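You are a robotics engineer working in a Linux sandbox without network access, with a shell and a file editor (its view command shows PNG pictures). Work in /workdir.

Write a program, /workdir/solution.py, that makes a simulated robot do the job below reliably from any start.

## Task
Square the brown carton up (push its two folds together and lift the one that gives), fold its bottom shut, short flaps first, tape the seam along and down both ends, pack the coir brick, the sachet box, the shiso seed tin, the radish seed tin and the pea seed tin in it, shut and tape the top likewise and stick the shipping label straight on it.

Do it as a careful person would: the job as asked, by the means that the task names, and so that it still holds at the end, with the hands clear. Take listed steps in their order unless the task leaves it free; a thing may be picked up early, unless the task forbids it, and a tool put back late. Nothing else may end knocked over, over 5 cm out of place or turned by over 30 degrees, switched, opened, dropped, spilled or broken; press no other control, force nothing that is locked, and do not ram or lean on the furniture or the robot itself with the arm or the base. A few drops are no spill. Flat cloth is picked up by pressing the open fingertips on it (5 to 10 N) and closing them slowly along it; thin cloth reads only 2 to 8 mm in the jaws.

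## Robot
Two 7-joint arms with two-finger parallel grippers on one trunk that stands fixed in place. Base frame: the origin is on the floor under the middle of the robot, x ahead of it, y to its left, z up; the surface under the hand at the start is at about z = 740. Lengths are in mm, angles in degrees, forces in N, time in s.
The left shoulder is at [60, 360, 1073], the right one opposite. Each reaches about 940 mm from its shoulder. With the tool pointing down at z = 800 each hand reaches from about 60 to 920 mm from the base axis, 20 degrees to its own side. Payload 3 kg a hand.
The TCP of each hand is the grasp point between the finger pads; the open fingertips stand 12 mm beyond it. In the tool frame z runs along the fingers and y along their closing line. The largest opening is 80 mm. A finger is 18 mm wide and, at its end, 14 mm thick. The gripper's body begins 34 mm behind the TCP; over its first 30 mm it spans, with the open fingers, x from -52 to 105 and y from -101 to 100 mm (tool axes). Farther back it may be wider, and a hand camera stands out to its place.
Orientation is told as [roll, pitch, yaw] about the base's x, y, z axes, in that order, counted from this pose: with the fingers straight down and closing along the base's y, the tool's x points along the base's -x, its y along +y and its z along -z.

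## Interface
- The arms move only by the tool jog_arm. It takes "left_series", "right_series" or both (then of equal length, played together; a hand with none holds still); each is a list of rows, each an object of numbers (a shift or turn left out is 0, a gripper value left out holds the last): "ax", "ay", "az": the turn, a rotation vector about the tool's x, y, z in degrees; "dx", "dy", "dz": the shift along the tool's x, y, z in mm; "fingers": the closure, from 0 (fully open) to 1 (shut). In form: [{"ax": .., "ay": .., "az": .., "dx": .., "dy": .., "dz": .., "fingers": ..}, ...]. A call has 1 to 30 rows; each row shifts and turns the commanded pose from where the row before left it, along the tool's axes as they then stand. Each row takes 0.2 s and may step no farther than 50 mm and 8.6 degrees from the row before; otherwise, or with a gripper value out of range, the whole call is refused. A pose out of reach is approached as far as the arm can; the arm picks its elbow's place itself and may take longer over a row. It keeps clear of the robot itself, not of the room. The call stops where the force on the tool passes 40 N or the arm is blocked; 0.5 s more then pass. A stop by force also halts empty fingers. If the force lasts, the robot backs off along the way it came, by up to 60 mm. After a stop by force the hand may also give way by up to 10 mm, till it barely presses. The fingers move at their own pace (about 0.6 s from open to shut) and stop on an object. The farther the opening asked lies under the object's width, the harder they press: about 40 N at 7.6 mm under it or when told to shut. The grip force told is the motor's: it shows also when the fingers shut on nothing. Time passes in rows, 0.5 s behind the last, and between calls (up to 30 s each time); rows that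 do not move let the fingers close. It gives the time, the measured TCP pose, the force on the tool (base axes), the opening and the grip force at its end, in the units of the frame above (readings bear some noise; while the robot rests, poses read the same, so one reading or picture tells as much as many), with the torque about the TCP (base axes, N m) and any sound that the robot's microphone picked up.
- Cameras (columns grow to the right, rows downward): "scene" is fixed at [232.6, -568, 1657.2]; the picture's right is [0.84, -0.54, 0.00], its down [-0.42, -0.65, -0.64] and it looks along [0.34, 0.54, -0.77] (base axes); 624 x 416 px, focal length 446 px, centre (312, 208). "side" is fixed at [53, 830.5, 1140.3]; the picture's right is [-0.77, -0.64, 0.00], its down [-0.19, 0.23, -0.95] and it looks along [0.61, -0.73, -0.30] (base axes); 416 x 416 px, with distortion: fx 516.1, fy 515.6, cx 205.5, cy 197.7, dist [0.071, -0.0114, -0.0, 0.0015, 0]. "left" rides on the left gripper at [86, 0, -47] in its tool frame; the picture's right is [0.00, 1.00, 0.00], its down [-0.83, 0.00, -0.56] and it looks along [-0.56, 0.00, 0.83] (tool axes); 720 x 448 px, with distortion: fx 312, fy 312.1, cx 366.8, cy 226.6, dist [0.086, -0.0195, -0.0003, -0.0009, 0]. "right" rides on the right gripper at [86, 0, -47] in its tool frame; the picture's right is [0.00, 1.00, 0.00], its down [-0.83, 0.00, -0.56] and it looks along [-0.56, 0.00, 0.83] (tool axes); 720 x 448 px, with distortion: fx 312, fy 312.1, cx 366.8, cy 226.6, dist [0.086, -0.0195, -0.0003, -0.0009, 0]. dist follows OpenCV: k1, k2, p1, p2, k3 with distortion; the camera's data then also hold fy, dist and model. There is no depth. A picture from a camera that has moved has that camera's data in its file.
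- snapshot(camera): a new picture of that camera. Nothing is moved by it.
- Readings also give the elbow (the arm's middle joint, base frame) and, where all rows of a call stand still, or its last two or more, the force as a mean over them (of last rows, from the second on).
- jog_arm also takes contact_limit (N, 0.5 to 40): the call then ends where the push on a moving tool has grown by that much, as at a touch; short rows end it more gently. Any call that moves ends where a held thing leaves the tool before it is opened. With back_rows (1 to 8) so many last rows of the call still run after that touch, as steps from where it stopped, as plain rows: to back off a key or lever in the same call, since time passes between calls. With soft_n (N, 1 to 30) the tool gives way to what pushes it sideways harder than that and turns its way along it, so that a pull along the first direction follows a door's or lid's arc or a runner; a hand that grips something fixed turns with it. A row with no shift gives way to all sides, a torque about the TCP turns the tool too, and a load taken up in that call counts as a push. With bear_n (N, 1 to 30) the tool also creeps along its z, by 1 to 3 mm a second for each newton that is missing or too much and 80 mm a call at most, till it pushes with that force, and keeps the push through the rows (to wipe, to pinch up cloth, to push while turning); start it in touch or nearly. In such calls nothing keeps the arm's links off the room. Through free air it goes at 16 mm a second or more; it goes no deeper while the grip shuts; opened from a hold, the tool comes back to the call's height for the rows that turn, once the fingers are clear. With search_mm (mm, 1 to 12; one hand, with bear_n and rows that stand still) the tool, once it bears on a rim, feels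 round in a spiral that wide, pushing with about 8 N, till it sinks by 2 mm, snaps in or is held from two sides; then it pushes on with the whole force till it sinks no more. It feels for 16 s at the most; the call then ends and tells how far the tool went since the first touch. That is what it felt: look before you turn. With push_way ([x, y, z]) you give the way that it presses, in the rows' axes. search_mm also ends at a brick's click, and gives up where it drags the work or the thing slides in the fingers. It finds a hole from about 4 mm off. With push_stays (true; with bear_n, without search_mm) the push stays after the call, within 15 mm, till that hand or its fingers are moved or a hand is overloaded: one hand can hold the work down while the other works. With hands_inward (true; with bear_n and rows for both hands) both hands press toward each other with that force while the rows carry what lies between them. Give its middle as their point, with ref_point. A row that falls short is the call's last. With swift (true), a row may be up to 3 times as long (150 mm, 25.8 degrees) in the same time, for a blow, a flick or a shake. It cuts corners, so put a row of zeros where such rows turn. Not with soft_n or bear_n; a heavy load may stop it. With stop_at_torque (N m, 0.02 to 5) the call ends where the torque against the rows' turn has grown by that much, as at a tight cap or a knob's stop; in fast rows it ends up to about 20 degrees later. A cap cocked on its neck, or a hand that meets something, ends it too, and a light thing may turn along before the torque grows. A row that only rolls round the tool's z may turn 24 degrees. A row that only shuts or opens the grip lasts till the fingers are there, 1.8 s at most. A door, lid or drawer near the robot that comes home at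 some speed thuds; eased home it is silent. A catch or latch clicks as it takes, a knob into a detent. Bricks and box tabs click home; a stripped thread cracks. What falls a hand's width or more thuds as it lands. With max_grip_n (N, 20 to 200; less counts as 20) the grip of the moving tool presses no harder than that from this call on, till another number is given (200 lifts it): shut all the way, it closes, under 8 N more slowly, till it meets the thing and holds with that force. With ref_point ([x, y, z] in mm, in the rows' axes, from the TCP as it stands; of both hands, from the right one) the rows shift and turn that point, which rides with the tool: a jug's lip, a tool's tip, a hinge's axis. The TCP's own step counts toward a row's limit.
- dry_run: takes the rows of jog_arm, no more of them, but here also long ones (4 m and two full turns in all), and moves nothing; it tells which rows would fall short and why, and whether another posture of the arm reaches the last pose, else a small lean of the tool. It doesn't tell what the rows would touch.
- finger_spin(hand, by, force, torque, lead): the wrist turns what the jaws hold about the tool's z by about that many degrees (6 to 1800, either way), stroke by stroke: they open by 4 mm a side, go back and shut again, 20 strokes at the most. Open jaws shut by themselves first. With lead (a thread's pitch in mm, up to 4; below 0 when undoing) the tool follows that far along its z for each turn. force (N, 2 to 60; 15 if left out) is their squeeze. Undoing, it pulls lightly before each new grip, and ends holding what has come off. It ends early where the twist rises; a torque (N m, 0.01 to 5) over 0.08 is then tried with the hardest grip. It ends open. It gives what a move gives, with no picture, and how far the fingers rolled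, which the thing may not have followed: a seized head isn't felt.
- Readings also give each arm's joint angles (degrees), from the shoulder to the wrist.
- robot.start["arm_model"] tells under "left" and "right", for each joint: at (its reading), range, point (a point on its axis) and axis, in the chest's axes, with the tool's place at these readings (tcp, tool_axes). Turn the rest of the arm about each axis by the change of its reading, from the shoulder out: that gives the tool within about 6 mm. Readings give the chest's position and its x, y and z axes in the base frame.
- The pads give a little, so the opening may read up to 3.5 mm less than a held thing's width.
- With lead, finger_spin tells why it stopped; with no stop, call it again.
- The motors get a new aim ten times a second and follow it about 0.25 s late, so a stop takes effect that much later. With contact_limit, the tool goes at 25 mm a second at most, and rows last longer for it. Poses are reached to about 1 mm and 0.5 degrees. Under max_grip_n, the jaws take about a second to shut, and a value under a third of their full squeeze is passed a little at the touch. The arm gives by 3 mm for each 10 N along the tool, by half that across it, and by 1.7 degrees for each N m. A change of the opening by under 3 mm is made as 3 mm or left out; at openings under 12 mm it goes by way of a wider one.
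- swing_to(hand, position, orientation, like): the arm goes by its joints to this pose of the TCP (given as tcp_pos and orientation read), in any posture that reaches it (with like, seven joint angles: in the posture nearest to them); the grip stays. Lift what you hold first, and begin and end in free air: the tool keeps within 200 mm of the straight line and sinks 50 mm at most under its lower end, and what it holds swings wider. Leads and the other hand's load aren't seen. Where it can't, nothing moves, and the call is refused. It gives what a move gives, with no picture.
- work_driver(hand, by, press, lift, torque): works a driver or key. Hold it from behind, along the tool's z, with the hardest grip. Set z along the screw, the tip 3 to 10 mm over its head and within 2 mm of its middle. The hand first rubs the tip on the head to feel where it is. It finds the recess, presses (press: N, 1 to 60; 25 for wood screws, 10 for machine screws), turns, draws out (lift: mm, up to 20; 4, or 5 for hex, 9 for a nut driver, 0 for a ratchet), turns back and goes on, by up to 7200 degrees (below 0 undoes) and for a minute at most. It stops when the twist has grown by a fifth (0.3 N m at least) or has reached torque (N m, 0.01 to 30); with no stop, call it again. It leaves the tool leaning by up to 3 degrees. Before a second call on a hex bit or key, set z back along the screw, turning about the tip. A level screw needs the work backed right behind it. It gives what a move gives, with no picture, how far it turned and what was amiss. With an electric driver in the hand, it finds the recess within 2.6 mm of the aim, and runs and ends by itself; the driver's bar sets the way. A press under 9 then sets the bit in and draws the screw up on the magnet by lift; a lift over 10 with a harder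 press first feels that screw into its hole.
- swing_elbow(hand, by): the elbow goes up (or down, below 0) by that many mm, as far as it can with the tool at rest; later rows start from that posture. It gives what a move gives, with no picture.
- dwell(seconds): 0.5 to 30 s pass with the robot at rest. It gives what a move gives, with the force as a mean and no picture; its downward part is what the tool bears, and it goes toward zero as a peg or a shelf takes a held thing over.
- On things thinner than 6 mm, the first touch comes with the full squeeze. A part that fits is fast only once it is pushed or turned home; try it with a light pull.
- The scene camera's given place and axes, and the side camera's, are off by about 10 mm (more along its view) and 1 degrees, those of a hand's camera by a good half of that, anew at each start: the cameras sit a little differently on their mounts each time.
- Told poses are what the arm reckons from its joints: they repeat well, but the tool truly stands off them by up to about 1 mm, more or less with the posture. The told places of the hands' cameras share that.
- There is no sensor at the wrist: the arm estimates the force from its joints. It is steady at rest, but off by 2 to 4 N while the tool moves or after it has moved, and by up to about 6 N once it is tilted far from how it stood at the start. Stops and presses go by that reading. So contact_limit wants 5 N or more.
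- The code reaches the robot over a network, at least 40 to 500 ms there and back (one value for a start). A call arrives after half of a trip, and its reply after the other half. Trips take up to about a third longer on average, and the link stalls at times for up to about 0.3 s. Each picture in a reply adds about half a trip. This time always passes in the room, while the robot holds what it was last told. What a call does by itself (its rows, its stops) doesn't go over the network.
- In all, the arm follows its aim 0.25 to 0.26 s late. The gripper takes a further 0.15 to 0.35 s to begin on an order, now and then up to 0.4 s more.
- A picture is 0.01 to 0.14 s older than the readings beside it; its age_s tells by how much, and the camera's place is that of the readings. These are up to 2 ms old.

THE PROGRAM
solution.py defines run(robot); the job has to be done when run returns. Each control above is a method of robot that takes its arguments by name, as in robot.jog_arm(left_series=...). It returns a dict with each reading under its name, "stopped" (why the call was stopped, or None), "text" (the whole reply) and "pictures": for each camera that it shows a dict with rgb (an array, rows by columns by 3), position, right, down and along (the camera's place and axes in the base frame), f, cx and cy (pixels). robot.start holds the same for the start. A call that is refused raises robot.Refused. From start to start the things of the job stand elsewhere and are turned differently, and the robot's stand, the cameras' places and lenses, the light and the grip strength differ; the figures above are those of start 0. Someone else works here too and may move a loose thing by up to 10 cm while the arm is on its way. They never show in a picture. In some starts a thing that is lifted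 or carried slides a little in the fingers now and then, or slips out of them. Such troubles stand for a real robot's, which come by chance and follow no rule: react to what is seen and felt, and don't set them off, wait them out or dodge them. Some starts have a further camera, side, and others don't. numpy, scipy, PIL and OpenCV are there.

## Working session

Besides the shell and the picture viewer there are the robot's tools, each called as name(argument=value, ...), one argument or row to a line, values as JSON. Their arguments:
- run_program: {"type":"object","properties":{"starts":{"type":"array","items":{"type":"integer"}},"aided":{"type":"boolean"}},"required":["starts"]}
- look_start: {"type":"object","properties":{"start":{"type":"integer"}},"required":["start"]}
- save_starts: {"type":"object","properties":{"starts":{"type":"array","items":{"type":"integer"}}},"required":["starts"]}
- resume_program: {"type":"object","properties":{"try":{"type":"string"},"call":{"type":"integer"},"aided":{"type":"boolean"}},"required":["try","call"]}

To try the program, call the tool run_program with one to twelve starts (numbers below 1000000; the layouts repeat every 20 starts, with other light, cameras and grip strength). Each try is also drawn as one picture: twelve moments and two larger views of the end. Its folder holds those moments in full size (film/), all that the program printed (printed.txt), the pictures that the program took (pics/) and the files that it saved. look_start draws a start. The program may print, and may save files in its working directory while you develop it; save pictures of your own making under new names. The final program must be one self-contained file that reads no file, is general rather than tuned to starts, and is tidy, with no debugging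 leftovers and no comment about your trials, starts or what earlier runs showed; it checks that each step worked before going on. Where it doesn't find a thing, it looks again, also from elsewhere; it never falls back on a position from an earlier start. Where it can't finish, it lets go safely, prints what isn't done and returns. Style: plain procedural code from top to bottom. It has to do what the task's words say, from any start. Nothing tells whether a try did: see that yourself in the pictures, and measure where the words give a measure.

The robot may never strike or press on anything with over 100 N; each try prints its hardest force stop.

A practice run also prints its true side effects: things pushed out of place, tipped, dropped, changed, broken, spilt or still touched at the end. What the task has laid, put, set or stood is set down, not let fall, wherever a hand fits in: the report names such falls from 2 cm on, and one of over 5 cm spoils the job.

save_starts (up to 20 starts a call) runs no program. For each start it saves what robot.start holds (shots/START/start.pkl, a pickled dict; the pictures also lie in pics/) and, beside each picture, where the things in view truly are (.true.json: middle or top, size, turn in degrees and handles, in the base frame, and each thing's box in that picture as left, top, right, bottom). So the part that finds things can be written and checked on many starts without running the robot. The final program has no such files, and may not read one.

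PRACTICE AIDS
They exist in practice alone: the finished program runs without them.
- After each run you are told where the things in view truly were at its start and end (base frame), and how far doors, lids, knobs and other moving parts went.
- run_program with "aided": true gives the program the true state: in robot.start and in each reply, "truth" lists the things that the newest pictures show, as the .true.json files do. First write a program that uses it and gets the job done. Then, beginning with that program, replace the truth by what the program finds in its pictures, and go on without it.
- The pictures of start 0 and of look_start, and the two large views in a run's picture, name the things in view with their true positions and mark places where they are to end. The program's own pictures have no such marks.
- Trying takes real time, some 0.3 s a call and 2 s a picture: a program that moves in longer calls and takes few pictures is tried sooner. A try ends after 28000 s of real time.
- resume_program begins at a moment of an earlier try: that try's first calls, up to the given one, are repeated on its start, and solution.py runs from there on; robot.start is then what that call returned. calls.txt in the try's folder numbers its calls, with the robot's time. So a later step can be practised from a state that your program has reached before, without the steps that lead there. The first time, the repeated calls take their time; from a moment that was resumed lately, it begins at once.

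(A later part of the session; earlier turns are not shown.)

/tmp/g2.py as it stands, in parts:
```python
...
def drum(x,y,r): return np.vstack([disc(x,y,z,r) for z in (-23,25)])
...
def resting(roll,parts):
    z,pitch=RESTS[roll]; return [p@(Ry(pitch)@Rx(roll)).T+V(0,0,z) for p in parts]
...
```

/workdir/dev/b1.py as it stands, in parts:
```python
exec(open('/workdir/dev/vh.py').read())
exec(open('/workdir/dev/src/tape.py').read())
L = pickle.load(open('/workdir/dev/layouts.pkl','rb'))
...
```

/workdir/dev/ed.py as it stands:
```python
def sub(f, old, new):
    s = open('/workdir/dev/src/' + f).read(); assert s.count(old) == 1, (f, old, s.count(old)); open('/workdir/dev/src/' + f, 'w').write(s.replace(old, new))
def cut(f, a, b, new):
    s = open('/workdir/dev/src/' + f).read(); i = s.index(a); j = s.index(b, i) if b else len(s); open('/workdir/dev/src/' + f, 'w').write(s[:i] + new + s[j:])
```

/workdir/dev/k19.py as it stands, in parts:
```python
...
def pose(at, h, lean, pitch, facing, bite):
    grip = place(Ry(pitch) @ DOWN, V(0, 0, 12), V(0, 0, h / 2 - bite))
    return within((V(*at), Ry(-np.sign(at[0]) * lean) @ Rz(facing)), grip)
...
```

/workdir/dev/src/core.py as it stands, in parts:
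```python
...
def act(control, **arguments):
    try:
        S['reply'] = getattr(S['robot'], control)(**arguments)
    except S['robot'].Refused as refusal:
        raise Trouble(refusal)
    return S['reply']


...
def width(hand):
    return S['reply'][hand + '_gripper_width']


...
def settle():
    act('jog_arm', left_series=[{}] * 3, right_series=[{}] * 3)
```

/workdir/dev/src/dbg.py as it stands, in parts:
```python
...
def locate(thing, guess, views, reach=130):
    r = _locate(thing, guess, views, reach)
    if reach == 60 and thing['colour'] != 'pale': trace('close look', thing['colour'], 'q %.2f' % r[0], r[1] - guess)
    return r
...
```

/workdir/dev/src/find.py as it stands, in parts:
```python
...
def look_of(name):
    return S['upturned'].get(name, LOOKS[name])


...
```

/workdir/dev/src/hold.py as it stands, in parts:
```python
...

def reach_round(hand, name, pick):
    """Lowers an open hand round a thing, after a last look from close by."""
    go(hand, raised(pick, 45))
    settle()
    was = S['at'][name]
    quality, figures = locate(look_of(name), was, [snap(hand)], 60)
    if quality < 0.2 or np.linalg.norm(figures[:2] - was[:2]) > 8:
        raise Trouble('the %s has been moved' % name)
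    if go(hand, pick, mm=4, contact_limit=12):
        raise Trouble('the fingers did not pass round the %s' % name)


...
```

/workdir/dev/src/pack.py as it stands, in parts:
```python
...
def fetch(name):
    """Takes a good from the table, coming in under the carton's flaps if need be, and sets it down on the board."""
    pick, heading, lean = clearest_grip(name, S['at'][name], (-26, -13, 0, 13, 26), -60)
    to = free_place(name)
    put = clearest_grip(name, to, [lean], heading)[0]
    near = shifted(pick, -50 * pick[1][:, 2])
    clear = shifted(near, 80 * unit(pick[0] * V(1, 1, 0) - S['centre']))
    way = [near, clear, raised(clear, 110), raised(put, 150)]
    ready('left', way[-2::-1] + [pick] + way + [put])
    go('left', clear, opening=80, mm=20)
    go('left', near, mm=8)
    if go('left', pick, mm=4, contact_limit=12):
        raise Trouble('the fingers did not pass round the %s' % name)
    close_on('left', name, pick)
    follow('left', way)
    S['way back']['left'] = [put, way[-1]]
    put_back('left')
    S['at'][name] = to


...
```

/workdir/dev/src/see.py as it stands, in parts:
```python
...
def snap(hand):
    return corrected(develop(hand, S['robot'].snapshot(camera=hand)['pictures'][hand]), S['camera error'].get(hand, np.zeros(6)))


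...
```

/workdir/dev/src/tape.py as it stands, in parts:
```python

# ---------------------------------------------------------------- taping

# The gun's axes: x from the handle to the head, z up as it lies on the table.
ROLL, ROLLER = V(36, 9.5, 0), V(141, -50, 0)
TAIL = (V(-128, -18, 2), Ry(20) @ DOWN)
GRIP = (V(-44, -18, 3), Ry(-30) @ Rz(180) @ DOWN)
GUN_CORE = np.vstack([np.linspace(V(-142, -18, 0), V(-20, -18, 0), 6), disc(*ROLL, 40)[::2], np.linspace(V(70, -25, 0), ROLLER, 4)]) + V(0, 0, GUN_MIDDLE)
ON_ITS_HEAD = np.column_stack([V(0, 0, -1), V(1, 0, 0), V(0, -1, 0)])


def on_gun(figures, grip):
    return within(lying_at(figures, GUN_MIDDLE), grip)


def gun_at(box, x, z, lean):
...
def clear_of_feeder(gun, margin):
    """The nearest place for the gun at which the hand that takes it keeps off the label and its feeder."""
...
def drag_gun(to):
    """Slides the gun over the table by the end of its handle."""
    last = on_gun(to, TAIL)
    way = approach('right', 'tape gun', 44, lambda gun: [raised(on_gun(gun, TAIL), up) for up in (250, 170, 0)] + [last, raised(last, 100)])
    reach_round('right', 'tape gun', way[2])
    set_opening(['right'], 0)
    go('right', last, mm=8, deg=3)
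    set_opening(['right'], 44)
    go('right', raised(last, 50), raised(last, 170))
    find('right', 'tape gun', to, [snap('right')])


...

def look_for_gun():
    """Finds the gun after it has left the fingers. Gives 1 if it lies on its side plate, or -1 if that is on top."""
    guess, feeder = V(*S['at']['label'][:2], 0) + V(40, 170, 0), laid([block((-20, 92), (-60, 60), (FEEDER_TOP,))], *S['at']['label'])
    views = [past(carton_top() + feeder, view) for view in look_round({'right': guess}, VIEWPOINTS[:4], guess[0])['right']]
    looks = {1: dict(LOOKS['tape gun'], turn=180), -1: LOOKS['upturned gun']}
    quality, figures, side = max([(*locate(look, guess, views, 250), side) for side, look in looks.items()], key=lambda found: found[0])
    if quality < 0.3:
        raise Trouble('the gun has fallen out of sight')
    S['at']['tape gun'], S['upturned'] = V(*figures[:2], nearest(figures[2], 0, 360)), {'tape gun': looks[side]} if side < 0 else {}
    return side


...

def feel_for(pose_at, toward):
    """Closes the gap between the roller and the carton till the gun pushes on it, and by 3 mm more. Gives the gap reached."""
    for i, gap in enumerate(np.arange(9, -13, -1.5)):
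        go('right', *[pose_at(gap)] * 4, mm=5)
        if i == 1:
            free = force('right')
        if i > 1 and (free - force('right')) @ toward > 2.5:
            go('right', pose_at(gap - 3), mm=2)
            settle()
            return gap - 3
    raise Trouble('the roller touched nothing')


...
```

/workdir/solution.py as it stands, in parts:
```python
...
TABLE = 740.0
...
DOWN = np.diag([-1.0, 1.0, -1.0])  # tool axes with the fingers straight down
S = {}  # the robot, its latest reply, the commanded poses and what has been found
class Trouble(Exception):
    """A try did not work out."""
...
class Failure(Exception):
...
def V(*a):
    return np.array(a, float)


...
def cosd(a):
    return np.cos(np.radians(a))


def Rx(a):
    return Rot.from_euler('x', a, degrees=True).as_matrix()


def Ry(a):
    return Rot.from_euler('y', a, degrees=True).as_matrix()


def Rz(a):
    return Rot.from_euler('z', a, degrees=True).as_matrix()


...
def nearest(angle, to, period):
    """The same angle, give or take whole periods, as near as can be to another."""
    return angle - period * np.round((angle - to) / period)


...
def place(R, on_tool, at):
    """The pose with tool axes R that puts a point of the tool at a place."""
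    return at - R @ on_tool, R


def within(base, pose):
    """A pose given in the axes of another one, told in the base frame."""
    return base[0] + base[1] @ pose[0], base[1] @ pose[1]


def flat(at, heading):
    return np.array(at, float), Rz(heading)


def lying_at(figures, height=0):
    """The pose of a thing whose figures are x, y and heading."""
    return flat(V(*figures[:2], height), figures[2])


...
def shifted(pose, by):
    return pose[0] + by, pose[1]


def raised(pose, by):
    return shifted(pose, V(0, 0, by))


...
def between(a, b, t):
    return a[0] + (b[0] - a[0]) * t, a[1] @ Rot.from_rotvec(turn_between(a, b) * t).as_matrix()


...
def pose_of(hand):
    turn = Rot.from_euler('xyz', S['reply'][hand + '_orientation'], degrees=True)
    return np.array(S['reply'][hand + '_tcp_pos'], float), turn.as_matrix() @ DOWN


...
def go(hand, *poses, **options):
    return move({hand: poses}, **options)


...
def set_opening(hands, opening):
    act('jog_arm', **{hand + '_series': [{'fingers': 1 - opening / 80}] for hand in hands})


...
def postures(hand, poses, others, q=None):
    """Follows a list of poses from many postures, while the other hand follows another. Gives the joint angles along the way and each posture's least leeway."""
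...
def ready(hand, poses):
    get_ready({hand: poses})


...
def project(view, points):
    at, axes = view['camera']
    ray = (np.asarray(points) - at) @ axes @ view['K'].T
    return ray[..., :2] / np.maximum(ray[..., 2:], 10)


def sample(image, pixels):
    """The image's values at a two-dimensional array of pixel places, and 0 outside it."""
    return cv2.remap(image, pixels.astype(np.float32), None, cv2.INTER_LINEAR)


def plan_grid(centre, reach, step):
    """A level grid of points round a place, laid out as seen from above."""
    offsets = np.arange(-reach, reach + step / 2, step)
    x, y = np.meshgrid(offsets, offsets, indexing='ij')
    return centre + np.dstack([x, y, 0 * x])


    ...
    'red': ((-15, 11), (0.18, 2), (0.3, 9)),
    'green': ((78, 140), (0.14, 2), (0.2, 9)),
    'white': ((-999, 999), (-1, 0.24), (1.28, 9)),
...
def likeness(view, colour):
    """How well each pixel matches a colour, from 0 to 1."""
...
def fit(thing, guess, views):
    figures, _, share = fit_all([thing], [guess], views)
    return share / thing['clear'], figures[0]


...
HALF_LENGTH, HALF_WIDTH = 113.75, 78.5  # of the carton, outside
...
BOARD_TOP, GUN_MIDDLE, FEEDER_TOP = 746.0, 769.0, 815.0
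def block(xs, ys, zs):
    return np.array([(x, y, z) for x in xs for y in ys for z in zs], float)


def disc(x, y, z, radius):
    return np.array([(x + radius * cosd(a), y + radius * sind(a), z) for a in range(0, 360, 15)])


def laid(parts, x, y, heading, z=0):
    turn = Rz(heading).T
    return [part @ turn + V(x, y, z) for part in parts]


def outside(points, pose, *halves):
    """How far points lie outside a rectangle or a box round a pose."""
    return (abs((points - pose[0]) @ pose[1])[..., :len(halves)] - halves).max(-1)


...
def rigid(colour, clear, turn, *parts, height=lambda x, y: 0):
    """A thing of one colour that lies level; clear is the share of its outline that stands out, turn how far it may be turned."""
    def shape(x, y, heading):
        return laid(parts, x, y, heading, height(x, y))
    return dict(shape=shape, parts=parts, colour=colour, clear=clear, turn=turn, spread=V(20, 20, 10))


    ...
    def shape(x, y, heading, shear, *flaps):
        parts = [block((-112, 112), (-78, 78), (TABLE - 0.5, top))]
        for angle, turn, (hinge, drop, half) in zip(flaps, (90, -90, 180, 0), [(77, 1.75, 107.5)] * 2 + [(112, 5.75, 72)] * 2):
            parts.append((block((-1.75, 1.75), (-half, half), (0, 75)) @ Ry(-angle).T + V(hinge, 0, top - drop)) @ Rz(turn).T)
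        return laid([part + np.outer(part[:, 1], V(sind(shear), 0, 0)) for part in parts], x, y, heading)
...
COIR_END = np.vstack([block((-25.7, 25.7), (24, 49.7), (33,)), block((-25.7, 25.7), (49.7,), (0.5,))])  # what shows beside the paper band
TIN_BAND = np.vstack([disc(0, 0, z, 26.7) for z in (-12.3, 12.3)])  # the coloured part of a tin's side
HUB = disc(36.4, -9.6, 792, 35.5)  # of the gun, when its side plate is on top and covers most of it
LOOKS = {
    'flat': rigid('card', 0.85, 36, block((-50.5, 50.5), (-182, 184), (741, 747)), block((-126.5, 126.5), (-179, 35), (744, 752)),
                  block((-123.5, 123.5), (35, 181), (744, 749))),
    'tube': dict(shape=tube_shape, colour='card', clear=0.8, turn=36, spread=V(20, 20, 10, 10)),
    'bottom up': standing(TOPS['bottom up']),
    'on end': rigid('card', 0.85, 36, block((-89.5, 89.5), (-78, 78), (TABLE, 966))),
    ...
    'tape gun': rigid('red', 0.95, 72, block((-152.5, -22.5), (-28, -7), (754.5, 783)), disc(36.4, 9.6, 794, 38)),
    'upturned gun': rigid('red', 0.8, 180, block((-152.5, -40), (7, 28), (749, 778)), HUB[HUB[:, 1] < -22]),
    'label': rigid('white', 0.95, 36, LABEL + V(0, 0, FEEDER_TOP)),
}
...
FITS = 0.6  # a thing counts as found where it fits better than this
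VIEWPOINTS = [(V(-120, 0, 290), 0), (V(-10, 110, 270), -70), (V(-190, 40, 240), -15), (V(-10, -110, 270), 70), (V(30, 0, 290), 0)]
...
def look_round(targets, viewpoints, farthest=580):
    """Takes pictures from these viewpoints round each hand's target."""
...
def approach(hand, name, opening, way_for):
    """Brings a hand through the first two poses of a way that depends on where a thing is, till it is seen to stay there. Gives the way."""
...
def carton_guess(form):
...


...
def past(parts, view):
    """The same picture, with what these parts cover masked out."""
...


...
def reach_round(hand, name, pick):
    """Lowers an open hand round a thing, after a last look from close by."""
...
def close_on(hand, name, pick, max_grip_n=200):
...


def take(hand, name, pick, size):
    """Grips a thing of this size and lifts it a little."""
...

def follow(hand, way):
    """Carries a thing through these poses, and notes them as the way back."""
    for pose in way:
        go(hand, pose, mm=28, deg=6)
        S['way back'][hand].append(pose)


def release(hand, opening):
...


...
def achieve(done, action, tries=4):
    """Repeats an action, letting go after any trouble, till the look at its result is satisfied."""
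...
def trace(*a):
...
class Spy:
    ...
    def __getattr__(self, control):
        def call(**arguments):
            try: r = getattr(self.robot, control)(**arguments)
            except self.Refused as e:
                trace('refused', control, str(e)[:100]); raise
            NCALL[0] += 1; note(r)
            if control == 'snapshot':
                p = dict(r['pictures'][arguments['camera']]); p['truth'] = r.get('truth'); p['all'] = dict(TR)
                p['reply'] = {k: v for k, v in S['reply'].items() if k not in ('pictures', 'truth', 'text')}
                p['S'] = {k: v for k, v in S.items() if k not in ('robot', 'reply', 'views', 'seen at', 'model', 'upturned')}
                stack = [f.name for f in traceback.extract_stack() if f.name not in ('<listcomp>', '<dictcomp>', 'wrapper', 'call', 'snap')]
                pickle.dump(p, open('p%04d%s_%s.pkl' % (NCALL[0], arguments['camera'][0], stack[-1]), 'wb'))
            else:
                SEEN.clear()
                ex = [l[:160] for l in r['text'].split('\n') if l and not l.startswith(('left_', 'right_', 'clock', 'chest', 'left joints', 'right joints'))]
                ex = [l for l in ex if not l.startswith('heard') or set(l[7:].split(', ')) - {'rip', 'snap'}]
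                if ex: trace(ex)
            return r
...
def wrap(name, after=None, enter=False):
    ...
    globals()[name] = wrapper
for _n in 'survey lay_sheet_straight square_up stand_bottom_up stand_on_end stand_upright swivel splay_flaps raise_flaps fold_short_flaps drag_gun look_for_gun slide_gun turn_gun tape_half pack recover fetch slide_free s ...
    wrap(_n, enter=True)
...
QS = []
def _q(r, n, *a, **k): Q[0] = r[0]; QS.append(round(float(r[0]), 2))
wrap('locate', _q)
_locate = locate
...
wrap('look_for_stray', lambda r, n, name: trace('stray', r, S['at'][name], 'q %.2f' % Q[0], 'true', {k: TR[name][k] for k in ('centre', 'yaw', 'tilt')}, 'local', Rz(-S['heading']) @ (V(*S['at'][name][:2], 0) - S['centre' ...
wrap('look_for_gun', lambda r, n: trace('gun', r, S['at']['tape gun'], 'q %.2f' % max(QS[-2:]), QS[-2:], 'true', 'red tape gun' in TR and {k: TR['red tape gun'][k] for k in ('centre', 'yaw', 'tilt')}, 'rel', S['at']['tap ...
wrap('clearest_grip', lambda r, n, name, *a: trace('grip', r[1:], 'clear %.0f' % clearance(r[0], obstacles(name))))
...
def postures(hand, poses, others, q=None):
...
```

```bash
cd /workdir/dev; cat > e35.py <<'E'
from ed import *
sub('fit', """    'green': ((78""", """    'red to orange': ((-15, 40), (0.4, 2), (0.1, 9)),
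    'green': ((78""")
sub('shapes', """HUB = disc(36.4, -9.6, 792, 35.5)  # of the gun, when its side plate is on top and covers most of it
""", "")
sub('shapes', """    'upturned gun': rigid('red', 0.8, 180, block((-152.5, -40), (7, 28), (749, 778)), HUB[HUB[:, 1] < -22]),
""", "")
sub('shapes', """def laid(parts""", """def drum(x, y, zs, radius):
    return np.vstack([disc(x, y, z, radius) for z in zs])


def laid(parts""")
sub('shapes', "TIN_BAND = np.vstack([disc(0, 0, z, 26.7) for z in (-12.3, 12.3)])", "TIN_BAND = drum(0, 0, (-12.3, 12.3), 26.7)")
sub('tape', """GUN_CORE = np.vstack([np.linspace(V(-142, -18, 0), V(-20, -18, 0), 6), disc(*ROLL, 40)[::2], np.linspace(V(70, -25, 0), ROLLER, 4)]) + V(0, 0, GUN_MIDDLE)
""", "")
sub('tape', "ROLL, ROLLER = V(36, 9.5, 0), V(141, -50, 0)", "ROLL, ROLLER = V(36.4, 9.6, 0), V(141, -50, 0)")
src = open('src/tape.py').read()
a, b = src.index('def look_for_gun():'), src.index('def feel_for(')
open('src/tape.py', 'w').write(src[:a] + src[b:])
src = open('src/tape.py').read()
a = src.index('def feel_for(')
head = src[:a].replace('# ---------------------------------------------------------------- taping', '# ---------------------------------------------------------------- keeping the tape gun at hand')
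new = '''def resting(parts, rest):
    """Parts of the gun as it rests at the origin, rolled by this angle about its handle."""
    height, pitch, _ = GUN_RESTS[rest]
    return [part @ (Ry(pitch) @ Rx(rest)).T + V(0, 0, height) for part in parts]


def locate_fallen_gun(rest, guess, views):
    """Tries every place and heading for the gun in one of its rests. Gives how well it fits, its figures, its look and the rest."""
    grid, headings = plan_grid(guess, 240, 8).reshape(-1, 1, 3), range(-180, 180, 8)
    marks = [zip(laid(resting(GUN_MARKS, rest), 0, 0, heading), ('red', 'red to orange', 'red to orange'), (2, 2, 1)) for heading in headings]
    scores = [sum(weight * sample(likeness(view, colour) * view['seen'], project(view, grid + points)).mean(1)
                  for points, colour, weight in mark for view in views) for mark in marks]
    turn, at = np.unravel_index(np.argmax(scores), np.shape(scores))
    look = rigid('red to orange', GUN_RESTS[rest][2], 24, *resting(GUN_PARTS, rest))
    return *fit(look, fit(look, grid[at, 0] + V(0, 0, headings[turn]), views)[1], views), look, rest


def look_for_gun():
    """Looks over the table's right side for the gun, and then from round where it seems to be. Gives its rest."""
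    middle, views = V(*S['at']['label'][:2], 0) + V(0, 180, 0), []
    hiding = LOOKS[S['form']]['shape'](*carton_guess(S['form'])) + laid([FEEDER], *S['at']['label'])
    figures = middle
    for viewpoints in VIEWPOINTS[:2], VIEWPOINTS[1:]:
        views += [past(hiding, view) for view in look_round({'right': figures}, viewpoints, middle[0] + 60)['right']]
        quality, figures, look, rest = max((locate_fallen_gun(rest, middle, views) for rest in GUN_RESTS), key=lambda found: found[0])
    if quality < FITS:
        raise Trouble('the gun has fallen out of sight')
    S['at']['tape gun'], S['upturned'] = V(*figures[:2], nearest(figures[2], 0, 360)), {'tape gun': look} if rest else {}
    return rest


def lay_gun_over(rest):
    """Takes the gun by its roll where it stands on edge, and lets it down on its side in the open."""
    def astride(gun):
        return within(lying_at(gun), place(Ry(-15) @ DOWN, V(0, 0, 28), resting([ROLL], rest)[0]))

    berth = V(*S['at']['label'][:2], 15) + V(-60, 257, 0)
    edge = within(lying_at(berth, TABLE), flat(V(0, -25, 0), 0))
    put = within(edge, (V(0, 0, 0), Rx(38)))
    put = within(put, (edge[1].T @ (astride(berth)[0] - edge[0]), edge[1].T @ astride(berth)[1]))
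    pick = astride(S['at']['tape gun'])
    way = [raised(pick, 160), raised(put, 170), raised(put, 20)]
    ready('right', [way[0], pick, *way, put])
    set_opening(['right'], 80)
    take('right', 'tape gun', pick, 52)
    follow('right', way)
    go('right', raised(put, -4), mm=3, contact_limit=10)
    release('right', 80)
    go('right', shifted(put, -60 * put[1][:, 2]), mm=6)
    go('right', raised(S['right'], 130))


def crowding(points):
    """How deep points reach, in all, into a margin round the carton, the feeder and the leaflet."""
    carton = outside(points, flat(S['centre'], S['heading']), HALF_LENGTH, HALF_WIDTH, S['top'] + 50)
    feeder = outside(points, within(lying_at(S['at']['label']), flat(V(36, 0, 0), 0)), 56, 60, FEEDER_TOP)
    leaflet = S['at']['label'][0] + 180 + 0.4 * (points[:, 2] - TABLE) - points[:, 0]
    return np.maximum(24 - np.minimum.reduce([carton, feeder, leaflet]), 0).sum()


def gun_berth(rest, heading):
    """The gun's figures as it lies in the open between the carton and the feeder, its head away from the robot or toward it."""
    if heading % 360:
        return V(*S['at']['label'][:2], heading) + V(-45, 185 - 18 * cosd(rest), 0)
    return clear_of_feeder(S['gun home'], 3) + V(0, 0, heading)


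def slide_gun(rest):
    """Slides the gun to a berth under the fingertips, by the way that is least crowded."""
    def press(figures, end):
        return within(lying_at(figures), (V(36, 0, 806), Rz(-90 - end[2]) @ DOWN))

    def cost(way):
        points = [np.vstack([*laid(marks, *at), within(press(at, way[-1]), flat(V(100, 0, -45), 0))[0]])
                  for a, b in zip(way, way[1:]) for at in np.linspace(a, b, 8)]
        return crowding(np.vstack(points)) + 0.3 * abs(np.diff(way, axis=0)).sum()

    gun, marks, detours = S['at']['tape gun'], resting(GUN_MARKS, rest), np.random.default_rng(0).normal(0, (45, 35, 20), (120, 3))
    ends = [gun_berth(rest, nearest(heading, gun[2], 360)) for heading in (0, 180)]
    _, halt, end = min([[gun, (gun + end) / 2 + detour, end] for end in ends for detour in detours], key=cost)
    way = [press(at, end) for a, b in ((gun, halt), (halt, end)) for at in np.linspace(a, b, 6)]
    ready('right', [raised(way[0], 200), *way[::2], raised(way[-1], 200)])
    go('right', raised(way[0], 50), opening=70, mm=20)
    if not go('right', raised(way[0], -10), mm=3, contact_limit=10):
        raise Trouble('the fingertips did not meet the gun')
    go('right', *[raised(pose, S['right'][0][2] - pose[0][2]) for pose in way[:1] * 5 + way], mm=8, deg=3, bear_n=14)
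    S['right'] = pose_of('right')
    go('right', raised(way[-1], 50), raised(way[-1], 200), mm=20)


def by_the_tail(gun, rest, slope):
    """The right hand's pose on the end of the gun's handle, while that slopes up from the head on the table."""
    at = V(150, -18 * cosd(rest), 0) + Ry(slope) @ V(-278, 0, 25 + 4 * cosd(rest))
    return within(lying_at(gun, TABLE), (at, Ry(20 - 0.7 * slope) @ Rz(rest) @ DOWN))


def turn_gun(rest):
    """Lets the gun swing down from a light grip on its handle's end, and lays it in its place on its side plate."""
    def way_for(gun):
        rise = [by_the_tail(gun, rest, slope) for slope in range(0, 81, 10)]
        turns = [[rise[-1], (between(rise[-1], fall[0], 0.5)[0], Rz(heading) @ DOWN), fall[0]] for heading in (-90, 90)]
        turn = [] if rest and abs(gun[2]) > 90 else max(turns, key=lambda way: postures('right', way, [S['left']] * 3)[1].min(1).max())[1:2]
        return [raised(rise[0], 230), raised(rise[0], 150), *rise, *turn, *fall]

    home = gun_berth(0, 0)
    fall = [raised(by_the_tail(home, 0, 62), 45)] + [by_the_tail(home, 0, slope) for slope in np.linspace(62, 0, 8)]
    pick, *way = approach('right', 'tape gun', 44, way_for)[2:]
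    reach_round('right', 'tape gun', pick)
    close_on('right', 'tape gun', pick, max_grip_n=20)
    follow('right', way, mm=12, deg=4)
    release('right', 44)
    go('right', raised(way[-1], 50), raised(way[-1], 170), max_grip_n=200)


def recover_gun():
    rest = look_for_gun()
    gun = S['at']['tape gun']
    if rest % 180:
        lay_gun_over(rest)
    elif (abs(gun - gun_berth(rest, nearest(0, gun[2], 180))) > V(30, 16, 15)).any():
        slide_gun(rest)
    elif rest or abs(gun[2]) > 90:
        turn_gun(rest)
    else:
        S['astray'].remove('tape gun')


def return_gun():
    """Brings the gun back to its place, if it has been dropped or left elsewhere."""
    achieve(lambda: 'tape gun' not in S['astray'], recover_gun, 9)
    achieve(lambda: np.linalg.norm((S['at']['tape gun'] - S['gun home']) * V(1, 1, 1.3)) < 36, lambda: drag_gun(S['gun home']))


# ---------------------------------------------------------------- taping

'''
open('src/tape.py', 'w').write(head + new + src[a:])
sub('tape', """ON_ITS_HEAD = np.column_stack([V(0, 0, -1), V(1, 0, 0), V(0, -1, 0)])
""", """ON_ITS_HEAD = np.column_stack([V(0, 0, -1), V(1, 0, 0), V(0, -1, 0)])
GUN_PARTS = [block((-152.5, -22.5), (-28, -7), (-14.5, 14)), drum(*ROLL[:2], (-23, 25), 53), drum(*ROLLER[:2], (-23, 25), 12.5)[::3]]
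GUN_MARKS = [block(range(-145, -30, 22), (-17.5,), (0,)), disc(*ROLL, 42)[::2], ROLLER + block((0,), (0,), (-12, 12))]  # inside those parts
# The angles about its handle at which the gun can come to rest, each with its middle's height, its pitch and the share of outline that shows.
GUN_RESTS = {0: (GUN_MIDDLE, 0, 0.75), 90: (786, -7, 0.62), 180: (767.5, -2.5, 0.48), 270: (789, -21.3, 0.62)}
FEEDER = block((-20, 92), (-60, 60), (FEEDER_TOP,))
""")
sub('hold', "def follow(hand, way):", "def follow(hand, way, mm=28, deg=6):")
sub('hold', """        go(hand, pose, mm=28, deg=6)
        S['way back']""", """        go(hand, pose, mm=mm, deg=deg)
        S['way back']""")
sub('dbg', "look_for_gun slide_gun", "look_for_gun lay_gun_over slide_gun")
sub('dbg', """'q %.2f' % max(QS[-2:]), QS[-2:], 'true', 'red tape gun'""", """QS[-8:], 'true', 'red tape gun'""")
sub('dbg', """wrap('locate', _q)""", """wrap('locate', _q); wrap('locate_fallen_gun', _q)""")
sub('dbg', """if ex: trace(ex)""", """ex = [l for l in ex if not l.startswith('stops so far')]
                if ex: trace(ex)""")
E
python3 e35.py; cat ed.py; cat mk.sh; sed -i 's/^FROM, DROPS.*/FROM, DROPS = ("122_start411", 278), [3.0]/' src/t1.py; ./mk.sh t1.py; python3 -m pyflakes ../solution.py | head
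```

```text
def sub(f, old, new):
    s = open('/workdir/dev/src/' + f).read(); assert s.count(old) == 1, (f, old, s.count(old)); open('/workdir/dev/src/' + f, 'w').write(s.replace(old, new))
def cut(f, a, b, new):
    s = open('/workdir/dev/src/' + f).read(); i = s.index(a); j = s.index(b, i) if b else len(s); open('/workdir/dev/src/' + f, 'w').write(s[:i] + new + s[j:])
#!/bin/bash
# mk.sh [final | trial.py]
cd /workdir/dev/src; f="core.py arm.py see.py fit.py shapes.py find.py hold.py square.py carry.py flaps.py tape.py pack.py label.py job.py"
if [ "$1" = final ]; then cat $f > /workdir/solution.py; else cat $f dbg.py $@ > /workdir/solution.py; fi
python3 -m py_compile /workdir/solution.py && echo ok; python3 -m pyflakes /workdir/solution.py 2>/dev/null | head
okTraceback (most recent call last):
  File "/workdir/dev/e35.py", line 2, in <module>
    sub('fit', """    'green': ((78""", """    'red to orange': ((-15, 40), (0.4, 2), (0.1, 9)),
    ~~~^^^^^^^^^^^^^^^^^^^^^^^^^^^^^^^^^^^^^^^^^^^^^^^^^^^^^^^^^^^^^^^^^^^^^^^^^^^^^^^^^^^^^^^^^
        'green': ((78""")
        ^^^^^^^^^^^^^^^^^
  File "/workdir/dev/ed.py", line 2, in sub
    s = open('/workdir/dev/src/' + f).read(); assert s.count(old) == 1, (f, old, s.count(old)); open('/workdir/dev/src/' + f, 'w').write(s.replace(old, new))
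        ~~~~^^^^^^^^^^^^^^^^^^^^^^^^^
FileNotFoundError: [Errno 2] No such file or directory: '/workdir/dev/src/fit'
python3.13: No module named pyflakes
```

```bash
cd /workdir/dev; sed -i -E "s/^sub\('([a-z]+)',/sub('\1.py',/" e35.py; python3 e35.py; ./mk.sh t1.py; grep -n "drum\|GUN_CORE" src/*.py | head
```

```text
ok
src/shapes.py:18:def drum(x, y, zs, radius):
src/shapes.py:67:TIN_BAND = drum(0, 0, (-12.3, 12.3), 26.7)  # the coloured part of a tin's side
src/tape.py:10:GUN_PARTS = [block((-152.5, -22.5), (-28, -7), (-14.5, 14)), drum(*ROLL[:2], (-23, 25), 53), drum(*ROLLER[:2], (-23, 25), 12.5)[::3]]
```

resume_program(
  try="122_start411",
  call=278,
  aided=true,
)

```text
start 411: the program ran to its end; ended at 954 s after 291 calls; force stops 0; side effects: none; picture: runs/127_start411/film.png
truly, at the start (base frame, mm): brown carton middle [582.0, 53.0, 742.0], turned -95.0 degrees; coir brick middle [579.0, 254.0, 763.0], turned 98.0 degrees; brown carton inside top [538.0, 56.0, 818.0], turned -95.0 degrees; sachet box middle [719.0, 265.0, 761.0], turned 91.0 degrees; shiso seed tin middle [733.0, 361.0, 766.0], turned 87.0 degrees; radish seed tin middle [642.0, 353.0, 766.0], turned 97.0 degrees; pea seed tin middle [550.0, 346.0, 766.0], turned 107.0 degrees; shipping label middle [660.0, -506.0, 815.0], turned -94.0 degrees; picking board middle [645.0, 305.0, 743.0], turned 95.0 degrees; brown carton back bottom flap middle [481.0, -89.0, 751.0], turned to 0.0 degrees (shut 90.0, open 0.0); brown carton right bottom flap middle [482.0, -125.0, 744.0], turned to -0.0 degrees (shut 90.0, open 0.0); brown carton front bottom flap middle [494.0, 60.0, 742.0], turned to 0.0 degrees (shut 90.0, open 0.0); brown carton left wall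 middle [585.0, 88.0, 748.0], turned to 2.0 degrees (shut 90.0, open 0.0); brown carton left bottom flap middle [501.0, 95.0, 748.0], turned to 0.0 degrees (shut 90.0, open 0.0); brown carton back wall middle [570.0, -97.0, 751.0], turned to 178.0 degrees (shut 90.0, open 0.0); brown carton right wall middle [567.0, -132.0, 744.0], turned to 2.0 degrees (shut 90.0, open 0.0)
truly, at the end (base frame, mm): brown carton middle [488.0, -97.0, 866.0], turned -50.0 degrees; coir brick middle [579.0, 254.0, 763.0], turned 98.0 degrees; brown carton inside top [547.0, -47.0, 911.0], turned -50.0 degrees; sachet box middle [719.0, 265.0, 761.0], turned 91.0 degrees; shiso seed tin middle [733.0, 361.0, 766.0], turned 87.0 degrees; radish seed tin middle [642.0, 353.0, 766.0], turned 97.0 degrees; pea seed tin middle [550.0, 346.0, 766.0], turned 107.0 degrees; shipping label middle [660.0, -506.0, 815.0], turned -94.0 degrees; red tape gun middle [758.0, -313.0, 789.0], turned 115.0 degrees; brown carton left bottom flap middle [501.0, 7.0, 913.0], turned to 90.0 degrees (shut 90.0, open 0.0); brown carton right wall middle [620.0, -135.0, 866.0], turned to 88.5 degrees (shut 90.0, open 0.0); brown carton left wall middle [477.0, 37.0, 866.0], turned to 88.5 degrees (shut 90.0, open 0.0); brown carton right bottom flap middle [596.0, -105.0, 913.0], turned to 90.0 degrees (shut 90.0, open 0.0); brown carton back bottom flap middle [580.0, -26.0, 917.0], turned to 90.2 degrees (shut 90.0, open 0.0); carton leaflet middle [947.0, -264.0, 873.0], turned -94.0 degrees; brown carton back wall middle [609.0, -1.0, 866.0], turned to 91.5 degrees (shut 90.0, open 0.0)
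truly, parts that move: brown carton back bottom flap turns from 90 (shut) to 0 (open) degrees: 0 at the start, 0 to 90.2 on the way, 90.2 at the end; brown carton right bottom flap turns from 90 (shut) to 0 (open) degrees: -0 at the start, -0 to 90 on the way, 90 at the end; brown carton front bottom flap turns from 90 (shut) to 0 (open) degrees: 0 at the start, 0 to 90.3 on the way, 90.3 at the end; brown carton left wall turns from 90 (shut) to 0 (open) degrees: 2 at the start, 2 to 88.5 on the way, 88.5 at the end; brown carton left bottom flap turns from 90 (shut) to 0 (open) degrees: 0 at the start, 0 to 90 on the way, 90 at the end; brown carton back wall turns from 90 (shut) to 0 (open) degrees: 178 at the start, 91.5 to 178 on the way, 91.5 at the end; brown carton right wall turns from 90 (shut) to 0 (open) degrees: 2 at the start, 2 to 88.5 on the way, 88.5 at the end; brown carton right top flap turns from 90 (shut) to 0 (open) degrees: 0.1 at the start, 0.1 to 1.1 on the way, 1.1 at the end
```

```bash
cd /workdir; cut -c1-300 runs/127_start411/log.txt | head -50
```

```text
#278 DROP 3.0
#284 carton bottom up [553.7 -54.6 -50.3   0.9  89.9  90.   87.9  87.1] true [493.0, -103.0, 866.0] -51.0/90 baB=90 frB=90 leB=90 riB=90
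#293 found tape gun q 1.01 [ 605.  -323.8   13.2] err [-1.   0.2  0.2]
#296 close look red q 0.63 [2.2 0.2 0.2]
#308 let_go t=536
#318 carton bottom up [548.7 -47.8 -49.8   1.   89.2  90.   87.8  84.5] true [488.0, -97.0, 866.0] -50.0/90 baB=90 frB=90 leB=90 riB=90
#318 look_for_gun t=547
 #325 tight right -99/13
 #334 ['right hand out of reach, approached as far as the arm can: row 6 (row 6: the arm is stretched; short by 7.0 mm and 7.0 degrees)']
#335 gun 270 [ 757.  -311.5  115.3] [0.38, 0.45, 0.51, 1.11, 0.27, 0.28, 0.31, 1.09] true {'centre': [758.0, -313.0, 789.0], 'yaw': 115.0, 'tilt': 90} rel [ 96.6 193.8 115.3]
#335 lay_gun_over 270 t=570
 #342 close look red to orange q 0.23 [-59.5  46.9  13.7]
 #342 TROUBLE the tape gun has been moved [('lay_gun_over', 1287), ('take', 838), ('reach_round', 825)] L [ 533.7  175.4 1075. ] [ 0.5 -1.4  1.2] R [ 744.1 -284.2  865.3] [ 0.5  0.  -1.6]
#343 let_go t=586
#345 look_for_gun t=590
 #353 tight right -99/13
 #362 ['right hand out of reach, approached as far as the arm can: row 6 (row 6: the arm is stretched; short by 7.0 mm and 7.0 degrees)']
#363 gun 270 [ 757.1 -311.5  115.3] [0.39, 0.44, 0.52, 1.08, 0.26, 0.29, 0.32, 1.09] true {'centre': [758.0, -313.0, 789.0], 'yaw': 115.0, 'tilt': 90} rel [ 96.6 193.8 115.3]
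#363 lay_gun_over 270 t=614
 #370 close look red to orange q 0.23 [-63.   50.6  13.8]
 #370 TROUBLE the tape gun has been moved [('lay_gun_over', 1287), ('take', 838), ('reach_round', 825)] L [ 533.6  175.1 1075.1] [ 0.  -1.8 -0.9] R [ 744.2 -284.3  865.3] [-0.5 -0.2  0.5]
#371 let_go t=631
#373 look_for_gun t=635
 #381 tight right -99/13
 #390 ['right hand out of reach, approached as far as the arm can: row 6 (row 6: the arm is stretched; short by 8.0 mm and 7.0 degrees)']
#391 gun 270 [ 757.  -311.4  115.3] [0.4, 0.38, 0.52, 1.07, 0.27, 0.29, 0.31, 1.07] true {'centre': [758.0, -313.0, 789.0], 'yaw': 115.0, 'tilt': 90} rel [ 96.5 193.9 115.3]
#391 lay_gun_over 270 t=661
 #398 close look red to orange q 0.21 [-50.7  37.6  13.7]
 #398 TROUBLE the tape gun has been moved [('lay_gun_over', 1287), ('take', 838), ('reach_round', 825)] L [ 533.7  175.2 1075.1] [ 1.1 -1.7  1.1] R [ 744.1 -284.2  865.3] [ 1.8 -0.2 -0.4]
#399 let_go t=677
#401 look_for_gun t=681
 #409 tight right -99/13
 #418 ['right hand out of reach, approached as far as the arm can: row 6 (row 6: the arm is stretched; short by 8.0 mm and 7.0 degrees)']
#419 gun 270 [ 757.  -311.4  115.3] [0.39, 0.48, 0.52, 1.08, 0.26, 0.27, 0.32, 1.09] true {'centre': [758.0, -313.0, 789.0], 'yaw': 115.0, 'tilt': 90} rel [ 96.5 193.9 115.3]
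#419 lay_gun_over 270 t=706
 #426 close look red to orange q 0.23 [-54.   40.9  13.9]
 #426 TROUBLE the tape gun has been moved [('lay_gun_over', 1287), ('take', 838), ('reach_round', 825)] L [ 533.7  175.3 1075.3] [-0.9 -1.8  1.2] R [ 744.1 -284.2  865.3] [-0.6 -0.2  0. ]
#427 let_go t=722
#429 look_for_gun t=726
 #437 tight right -99/13
 #446 ['right hand out of reach, approached as far as the arm can: row 6 (row 6: the arm is stretched; short by 8.0 mm and 7.0 degrees)']
#447 gun 270 [ 757.  -311.3  115.4] [0.39, 0.5, 0.5, 1.07, 0.26, 0.29, 0.32, 1.08] true {'centre': [758.0, -313.0, 789.0], 'yaw': 115.0, 'tilt': 90} rel [ 96.6 194.  115.4]
#447 lay_gun_over 270 t=751
 #454 close look red to orange q 0.23 [-63.1  51.3  13.1]
 #454 TROUBLE the tape gun has been moved [('lay_gun_over', 1287), ('take', 838), ('reach_round', 825)] L [ 533.5  175.2 1075.3] [ 0.3 -0.7  0.5] R [ 744.1 -284.1  865.3] [ 0.8 -0.7 -0.3]
#455 let_go t=767
#457 look_for_gun t=771
 #465 tight right -99/13
 #474 ['right hand out of reach, approached as far as the arm can: row 6 (row 6: the arm is stretched; short by 8.0 mm and 7.0 degrees)']
#475 gun 270 [ 756.8 -311.5  115.2] [0.38, 0.48, 0.49, 1.07, 0.27, 0.45, 0.32, 1.08] true {'centre': [758.0, -313.0, 789.0], 'yaw': 115.0, 'tilt': 90} rel [ 96.4 193.9 115.2]
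```

```bash
cd /workdir/dev; cat > e36.py <<'E'
from ed import *
sub('tape.py', "viewpoints, middle[0] + 60)", "viewpoints, min(middle[0] + 60, 670))")
cut('tape.py', "def lay_gun_over(rest):", "def crowding(", '''def lay_gun_over(rest):
    """Takes the gun by its roll where it stands on edge, and lets it down on its side in the open."""
    grip = place(Ry(-15) @ DOWN, V(0, 0, 28), resting([ROLL], rest)[0])
    berth, edge = lying_at(V(*S['at']['label'][:2], 15) + V(-60, 257, 0)), V(0, -25, TABLE)
    pick, put = within(lying_at(S['at']['tape gun']), grip), within(berth, within(place(Rx(38), edge, edge), grip))
    way = [raised(pick, 160), raised(put, 170), raised(put, 20)]
    ready('right', [way[0], pick, *way, put])
    go('right', raised(pick, 45), opening=80, mm=20)
    grasp('right', 'tape gun', pick, 52)
    follow('right', way)
    go('right', raised(put, -4), mm=3, contact_limit=10)
    release('right', 80)
    go('right', shifted(put, -60 * put[1][:, 2]), mm=6)
    go('right', raised(S['right'], 130))


''')
cut('hold.py', "def reach_round(", "def follow(", '''def look_closely(hand, name, pick):
    """Lowers an open hand till it is just over a thing, and looks whether that is still there."""
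    go(hand, raised(pick, 45))
    settle()
    was = S['at'][name]
    quality, figures = locate(look_of(name), was, [snap(hand)], 60)
    if quality < 0.2 or np.linalg.norm(figures[:2] - was[:2]) > 8:
        raise Trouble('the %s has been moved' % name)


def reach_round(hand, name, pick):
    if go(hand, pick, mm=4, contact_limit=12):
        raise Trouble('the fingers did not pass round the %s' % name)


def grasp(hand, name, pick, size=None, max_grip_n=200):
    """Brings the fingers round a thing and shuts them. Checks its size, if that is known."""
    reach_round(hand, name, pick)
    act('jog_arm', **{hand + '_series': [{'fingers': 1}]}, max_grip_n=max_grip_n)
    settle()
    S['held'][hand], S['way back'][hand] = name, [pick]
    if size and abs(width(hand) - size) > 5:
        raise Trouble('the %s hand missed its grip on the %s' % (hand, name))


def take(hand, name, pick, size):
    """Grips a thing of this size and lifts it a little."""
    look_closely(hand, name, pick)
    grasp(hand, name, pick, size)
    go(hand, raised(pick, 20), mm=8)


''')
sub('tape.py', """    reach_round('right', 'tape gun', way[2])
""", """    look_closely('right', 'tape gun', way[2])
    reach_round('right', 'tape gun', way[2])
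""")
sub('tape.py', """    reach_round('right', 'tape gun', pick)
    close_on('right', 'tape gun', pick, max_grip_n=20)
""", """    go('right', raised(pick, 45))
    grasp('right', 'tape gun', pick, 22, max_grip_n=20)
""")
sub('pack.py', """    if go('left', pick, mm=4, contact_limit=12):
        raise Trouble('the fingers did not pass round the %s' % name)
    close_on('left', name, pick)
""", """    grasp('left', name, pick)
""")
E
python3 e36.py; grep -n "reach_round\|close_on" src/*.py; ./mk.sh t1.py
```

```text
src/hold.py:15:def reach_round(hand, name, pick):
src/hold.py:22:    reach_round(hand, name, pick)
src/tape.py:42:    reach_round('right', 'tape gun', way[2])
ok
```

resume_program(
  try="122_start411",
  call=278,
  aided=true,
)

```text
start 411: the program ran to its end; ended at 604 s after 77 calls; force stops 0; side effects: none; picture: runs/128_start411/film.png
truly, at the start (base frame, mm): brown carton middle [582.0, 53.0, 742.0], turned -95.0 degrees; coir brick middle [579.0, 254.0, 763.0], turned 98.0 degrees; brown carton inside top [538.0, 56.0, 818.0], turned -95.0 degrees; sachet box middle [719.0, 265.0, 761.0], turned 91.0 degrees; shiso seed tin middle [733.0, 361.0, 766.0], turned 87.0 degrees; radish seed tin middle [642.0, 353.0, 766.0], turned 97.0 degrees; pea seed tin middle [550.0, 346.0, 766.0], turned 107.0 degrees; shipping label middle [660.0, -506.0, 815.0], turned -94.0 degrees; picking board middle [645.0, 305.0, 743.0], turned 95.0 degrees; brown carton back bottom flap middle [481.0, -89.0, 751.0], turned to 0.0 degrees (shut 90.0, open 0.0); brown carton right bottom flap middle [482.0, -125.0, 744.0], turned to -0.0 degrees (shut 90.0, open 0.0); brown carton front bottom flap middle [494.0, 60.0, 742.0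], turned to 0.0 degrees (shut 90.0, open 0.0); brown carton left wall middle [585.0, 88.0, 748.0], turned to 2.0 degrees (shut 90.0, open 0.0); brown carton left bottom flap middle [501.0, 95.0, 748.0], turned to 0.0 degrees (shut 90.0, open 0.0); brown carton back wall middle [570.0, -97.0, 751.0], turned to 178.0 degrees (shut 90.0, open 0.0); brown carton right wall middle [567.0, -132.0, 744.0], turned to 2.0 degrees (shut 90.0, open 0.0)
truly, at the end (base frame, mm): brown carton middle [493.0, -103.0, 866.0], turned -51.0 degrees; coir brick middle [579.0, 254.0, 763.0], turned 98.0 degrees; brown carton inside top [552.0, -54.0, 911.0], turned -51.0 degrees; sachet box middle [719.0, 265.0, 761.0], turned 91.0 degrees; shiso seed tin middle [733.0, 361.0, 766.0], turned 87.0 degrees; radish seed tin middle [642.0, 353.0, 766.0], turned 97.0 degrees; pea seed tin middle [550.0, 346.0, 766.0], turned 107.0 degrees; shipping label middle [660.0, -506.0, 815.0], turned -94.0 degrees; red tape gun middle [608.0, -322.0, 769.0], turned 13.0 degrees; brown carton right wall middle [625.0, -142.0, 866.0], turned to 88.5 degrees (shut 90.0, open 0.0); brown carton right bottom flap middle [601.0, -112.0, 913.0], turned to 90.0 degrees (shut 90.0, open 0.0); brown carton left bottom flap middle [506.0, 1.0, 913.0], turned to 90.0 degrees (shut 90.0, open 0.0); brown carton left wall middle [483.0, 31.0, 866.0], turned to 88.5 degrees (shut 90.0, open 0.0); brown carton right top flap middle [624.0, -142.0, 782.0], turned to 0.1 degrees (shut 90.0, open 0.0); label feeder middle [693.0, -508.0, 777.0], turned -94.0 degrees; brown carton back bottom flap middle [585.0, -32.0, 917.0], turned to 90.2 degrees (shut 90.0, open 0.0)
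truly, parts that move: brown carton back bottom flap turns from 90 (shut) to 0 (open) degrees: 0 at the start, 0 to 90.2 on the way, 90.2 at the end; brown carton right bottom flap turns from 90 (shut) to 0 (open) degrees: -0 at the start, -0 to 90 on the way, 90 at the end; brown carton front bottom flap turns from 90 (shut) to 0 (open) degrees: 0 at the start, 0 to 90.3 on the way, 90.3 at the end; brown carton left wall turns from 90 (shut) to 0 (open) degrees: 2 at the start, 2 to 88.5 on the way, 88.5 at the end; brown carton left bottom flap turns from 90 (shut) to 0 (open) degrees: 0 at the start, 0 to 90 on the way, 90 at the end; brown carton back wall turns from 90 (shut) to 0 (open) degrees: 178 at the start, 91.5 to 178 on the way, 91.5 at the end; brown carton right wall turns from 90 (shut) to 0 (open) degrees: 2 at the start, 2 to 88.5 on the way, 88.5 at the end; brown carton right top flap turns from 90 (shut) to 0 (open) degrees: 0.1 at the start, 0.1 to 0.1 on the way, 0.1 at the end
```

```bash
cd /workdir; cut -c1-300 runs/128_start411/log.txt | head -60
```

```text
#278 DROP 3.0
#284 carton bottom up [553.7 -54.5 -50.3   0.9  89.8  90.   87.9  87.1] true [493.0, -103.0, 866.0] -51.0/90 baB=90 frB=90 leB=90 riB=90
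#293 found tape gun q 1.02 [ 605.2 -323.9   13.2] err [-0.8  0.1  0.2]
#296 close look red q 0.62 [2.1 0.  0.2]
#301 ['stopped in row 3 (right hand): the held thing left the tool; the commanded pose is now the measured one']
#301 let_go t=519
#310 carton bottom up [554.  -54.9 -50.3   0.9  89.8  90.   87.9  87.1] true [493.0, -103.0, 866.0] -51.0/90 baB=90 frB=90 leB=90 riB=90
#310 look_for_gun t=531
#330 gun 0 [ 593.9 -357.3   23.3] [0.92, 0.3, 0.61, 0.3, 0.93, 0.25, 0.51, 0.26] true {'centre': [595.0, -357.0, 769.0], 'yaw': 23.0, 'tilt': 0} rel [-66.5 148.   23.3]
#330 slide_gun 0 t=558
 #335 ["stopped in row 20 (right hand): the force on the tool changed by as much as was asked; the commanded pose now lies on the row's line, as far along as the tool g"]
#337 look_for_gun t=581
#355 gun 0 [ 606.4 -322.    12.9] [0.9, 0.34, 0.54, 0.29, 0.96, 0.28, 0.53, 0.32] true {'centre': [608.0, -322.0, 769.0], 'yaw': 13.0, 'tilt': 0} rel [-54.1 183.3  12.9]
#355 END t=604 cpu 14
```

```bash
cd /workdir/dev; sed -i 's/^FROM, DROPS.*/FROM, DROPS = ("122_start411", 278), [3.0, 4.5, 2.0, 2.5, 3.1, 1.6]/' src/t1.py; ./mk.sh t1.py
```

```text
ok
```

resume_program(
  try="122_start411",
  call=278,
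  aided=true,
)

```text
start 411: the program ran to its end; ended at 1561 s after 656 calls; force stops 2, the hardest at 40 N; side effects: none; picture: runs/129_start411/film.png
truly, at the start (base frame, mm): brown carton middle [582.0, 53.0, 742.0], turned -95.0 degrees; coir brick middle [579.0, 254.0, 763.0], turned 98.0 degrees; brown carton inside top [538.0, 56.0, 818.0], turned -95.0 degrees; sachet box middle [719.0, 265.0, 761.0], turned 91.0 degrees; shiso seed tin middle [733.0, 361.0, 766.0], turned 87.0 degrees; radish seed tin middle [642.0, 353.0, 766.0], turned 97.0 degrees; pea seed tin middle [550.0, 346.0, 766.0], turned 107.0 degrees; shipping label middle [660.0, -506.0, 815.0], turned -94.0 degrees; picking board middle [645.0, 305.0, 743.0], turned 95.0 degrees; brown carton back bottom flap middle [481.0, -89.0, 751.0], turned to 0.0 degrees (shut 90.0, open 0.0); brown carton right bottom flap middle [482.0, -125.0, 744.0], turned to -0.0 degrees (shut 90.0, open 0.0); brown carton front bottom flap middle [494.0, 60.0, 742.0], turned to 0.0 degrees (shut 90.0, open 0.0); brown carton left wall middle [585.0, 88.0, 748.0], turned to 2.0 degrees (shut 90.0, open 0.0); brown carton left bottom flap middle [501.0, 95.0, 748.0], turned to 0.0 degrees (shut 90.0, open 0.0); brown carton back wall middle [570.0, -97.0, 751.0], turned to 178.0 degrees (shut 90.0, open 0.0); brown carton right wall middle [567.0, -132.0, 744.0], turned to 2.0 degrees (shut 90.0, open 0.0)
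truly, at the end (base frame, mm): brown carton middle [436.0, -34.0, 866.0], turned -49.0 degrees; coir brick middle [579.0, 254.0, 763.0], turned 98.0 degrees; brown carton inside top [494.0, 16.0, 911.0], turned -49.0 degrees; sachet box middle [719.0, 265.0, 761.0], turned 91.0 degrees; shiso seed tin middle [733.0, 361.0, 766.0], turned 87.0 degrees; radish seed tin middle [642.0, 353.0, 766.0], turned 97.0 degrees; pea seed tin middle [550.0, 346.0, 766.0], turned 107.0 degrees; shipping label middle [660.0, -506.0, 815.0], turned -94.0 degrees; brown carton left bottom flap middle [446.0, 70.0, 913.0], turned to 89.9 degrees (shut 90.0, open 0.0); red tape gun middle [622.0, -303.0, 767.0], turned -178.0 degrees; brown carton left wall middle [422.0, 100.0, 866.0], turned to 88.5 degrees (shut 90.0, open 0.0); brown carton back bottom flap middle [526.0, 39.0, 917.0], turned to 90.2 degrees (shut 90.0, open 0.0); label feeder middle [693.0, -508.0, 777.0], turned -94.0 degrees; carton leaflet middle [947.0, -264.0, 873.0], turned -94.0 degrees; brown carton back wall middle [554.0, 64.0, 866.0], turned to 91.5 degrees (shut 90.0, open 0.0); brown carton front bottom flap middle [465.0, -9.0, 917.0], turned to 90.3 degrees (shut 90.0, open 0.0)
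truly, parts that move: brown carton back bottom flap turns from 90 (shut) to 0 (open) degrees: 0 at the start, 0 to 90.2 on the way, 90.2 at the end; brown carton right bottom flap turns from 90 (shut) to 0 (open) degrees: -0 at the start, -0 to 90 on the way, 89.9 at the end; brown carton front bottom flap turns from 90 (shut) to 0 (open) degrees: 0 at the start, 0 to 90.3 on the way, 90.3 at the end; brown carton left wall turns from 90 (shut) to 0 (open) degrees: 2 at the start, 2 to 88.5 on the way, 88.5 at the end; brown carton left bottom flap turns from 90 (shut) to 0 (open) degrees: 0 at the start, 0 to 90 on the way, 89.9 at the end; brown carton back wall turns from 90 (shut) to 0 (open) degrees: 178 at the start, 91.5 to 178 on the way, 91.5 at the end; brown carton right wall turns from 90 (shut) to 0 (open) degrees: 2 at the start, 2 to 88.5 on the way, 88.5 at the end; brown carton right top flap turns from 90 (shut) to 0 (open) degrees: 0.1 at the start, 0.1 to 1.2 on the way, 1.2 at the end
```

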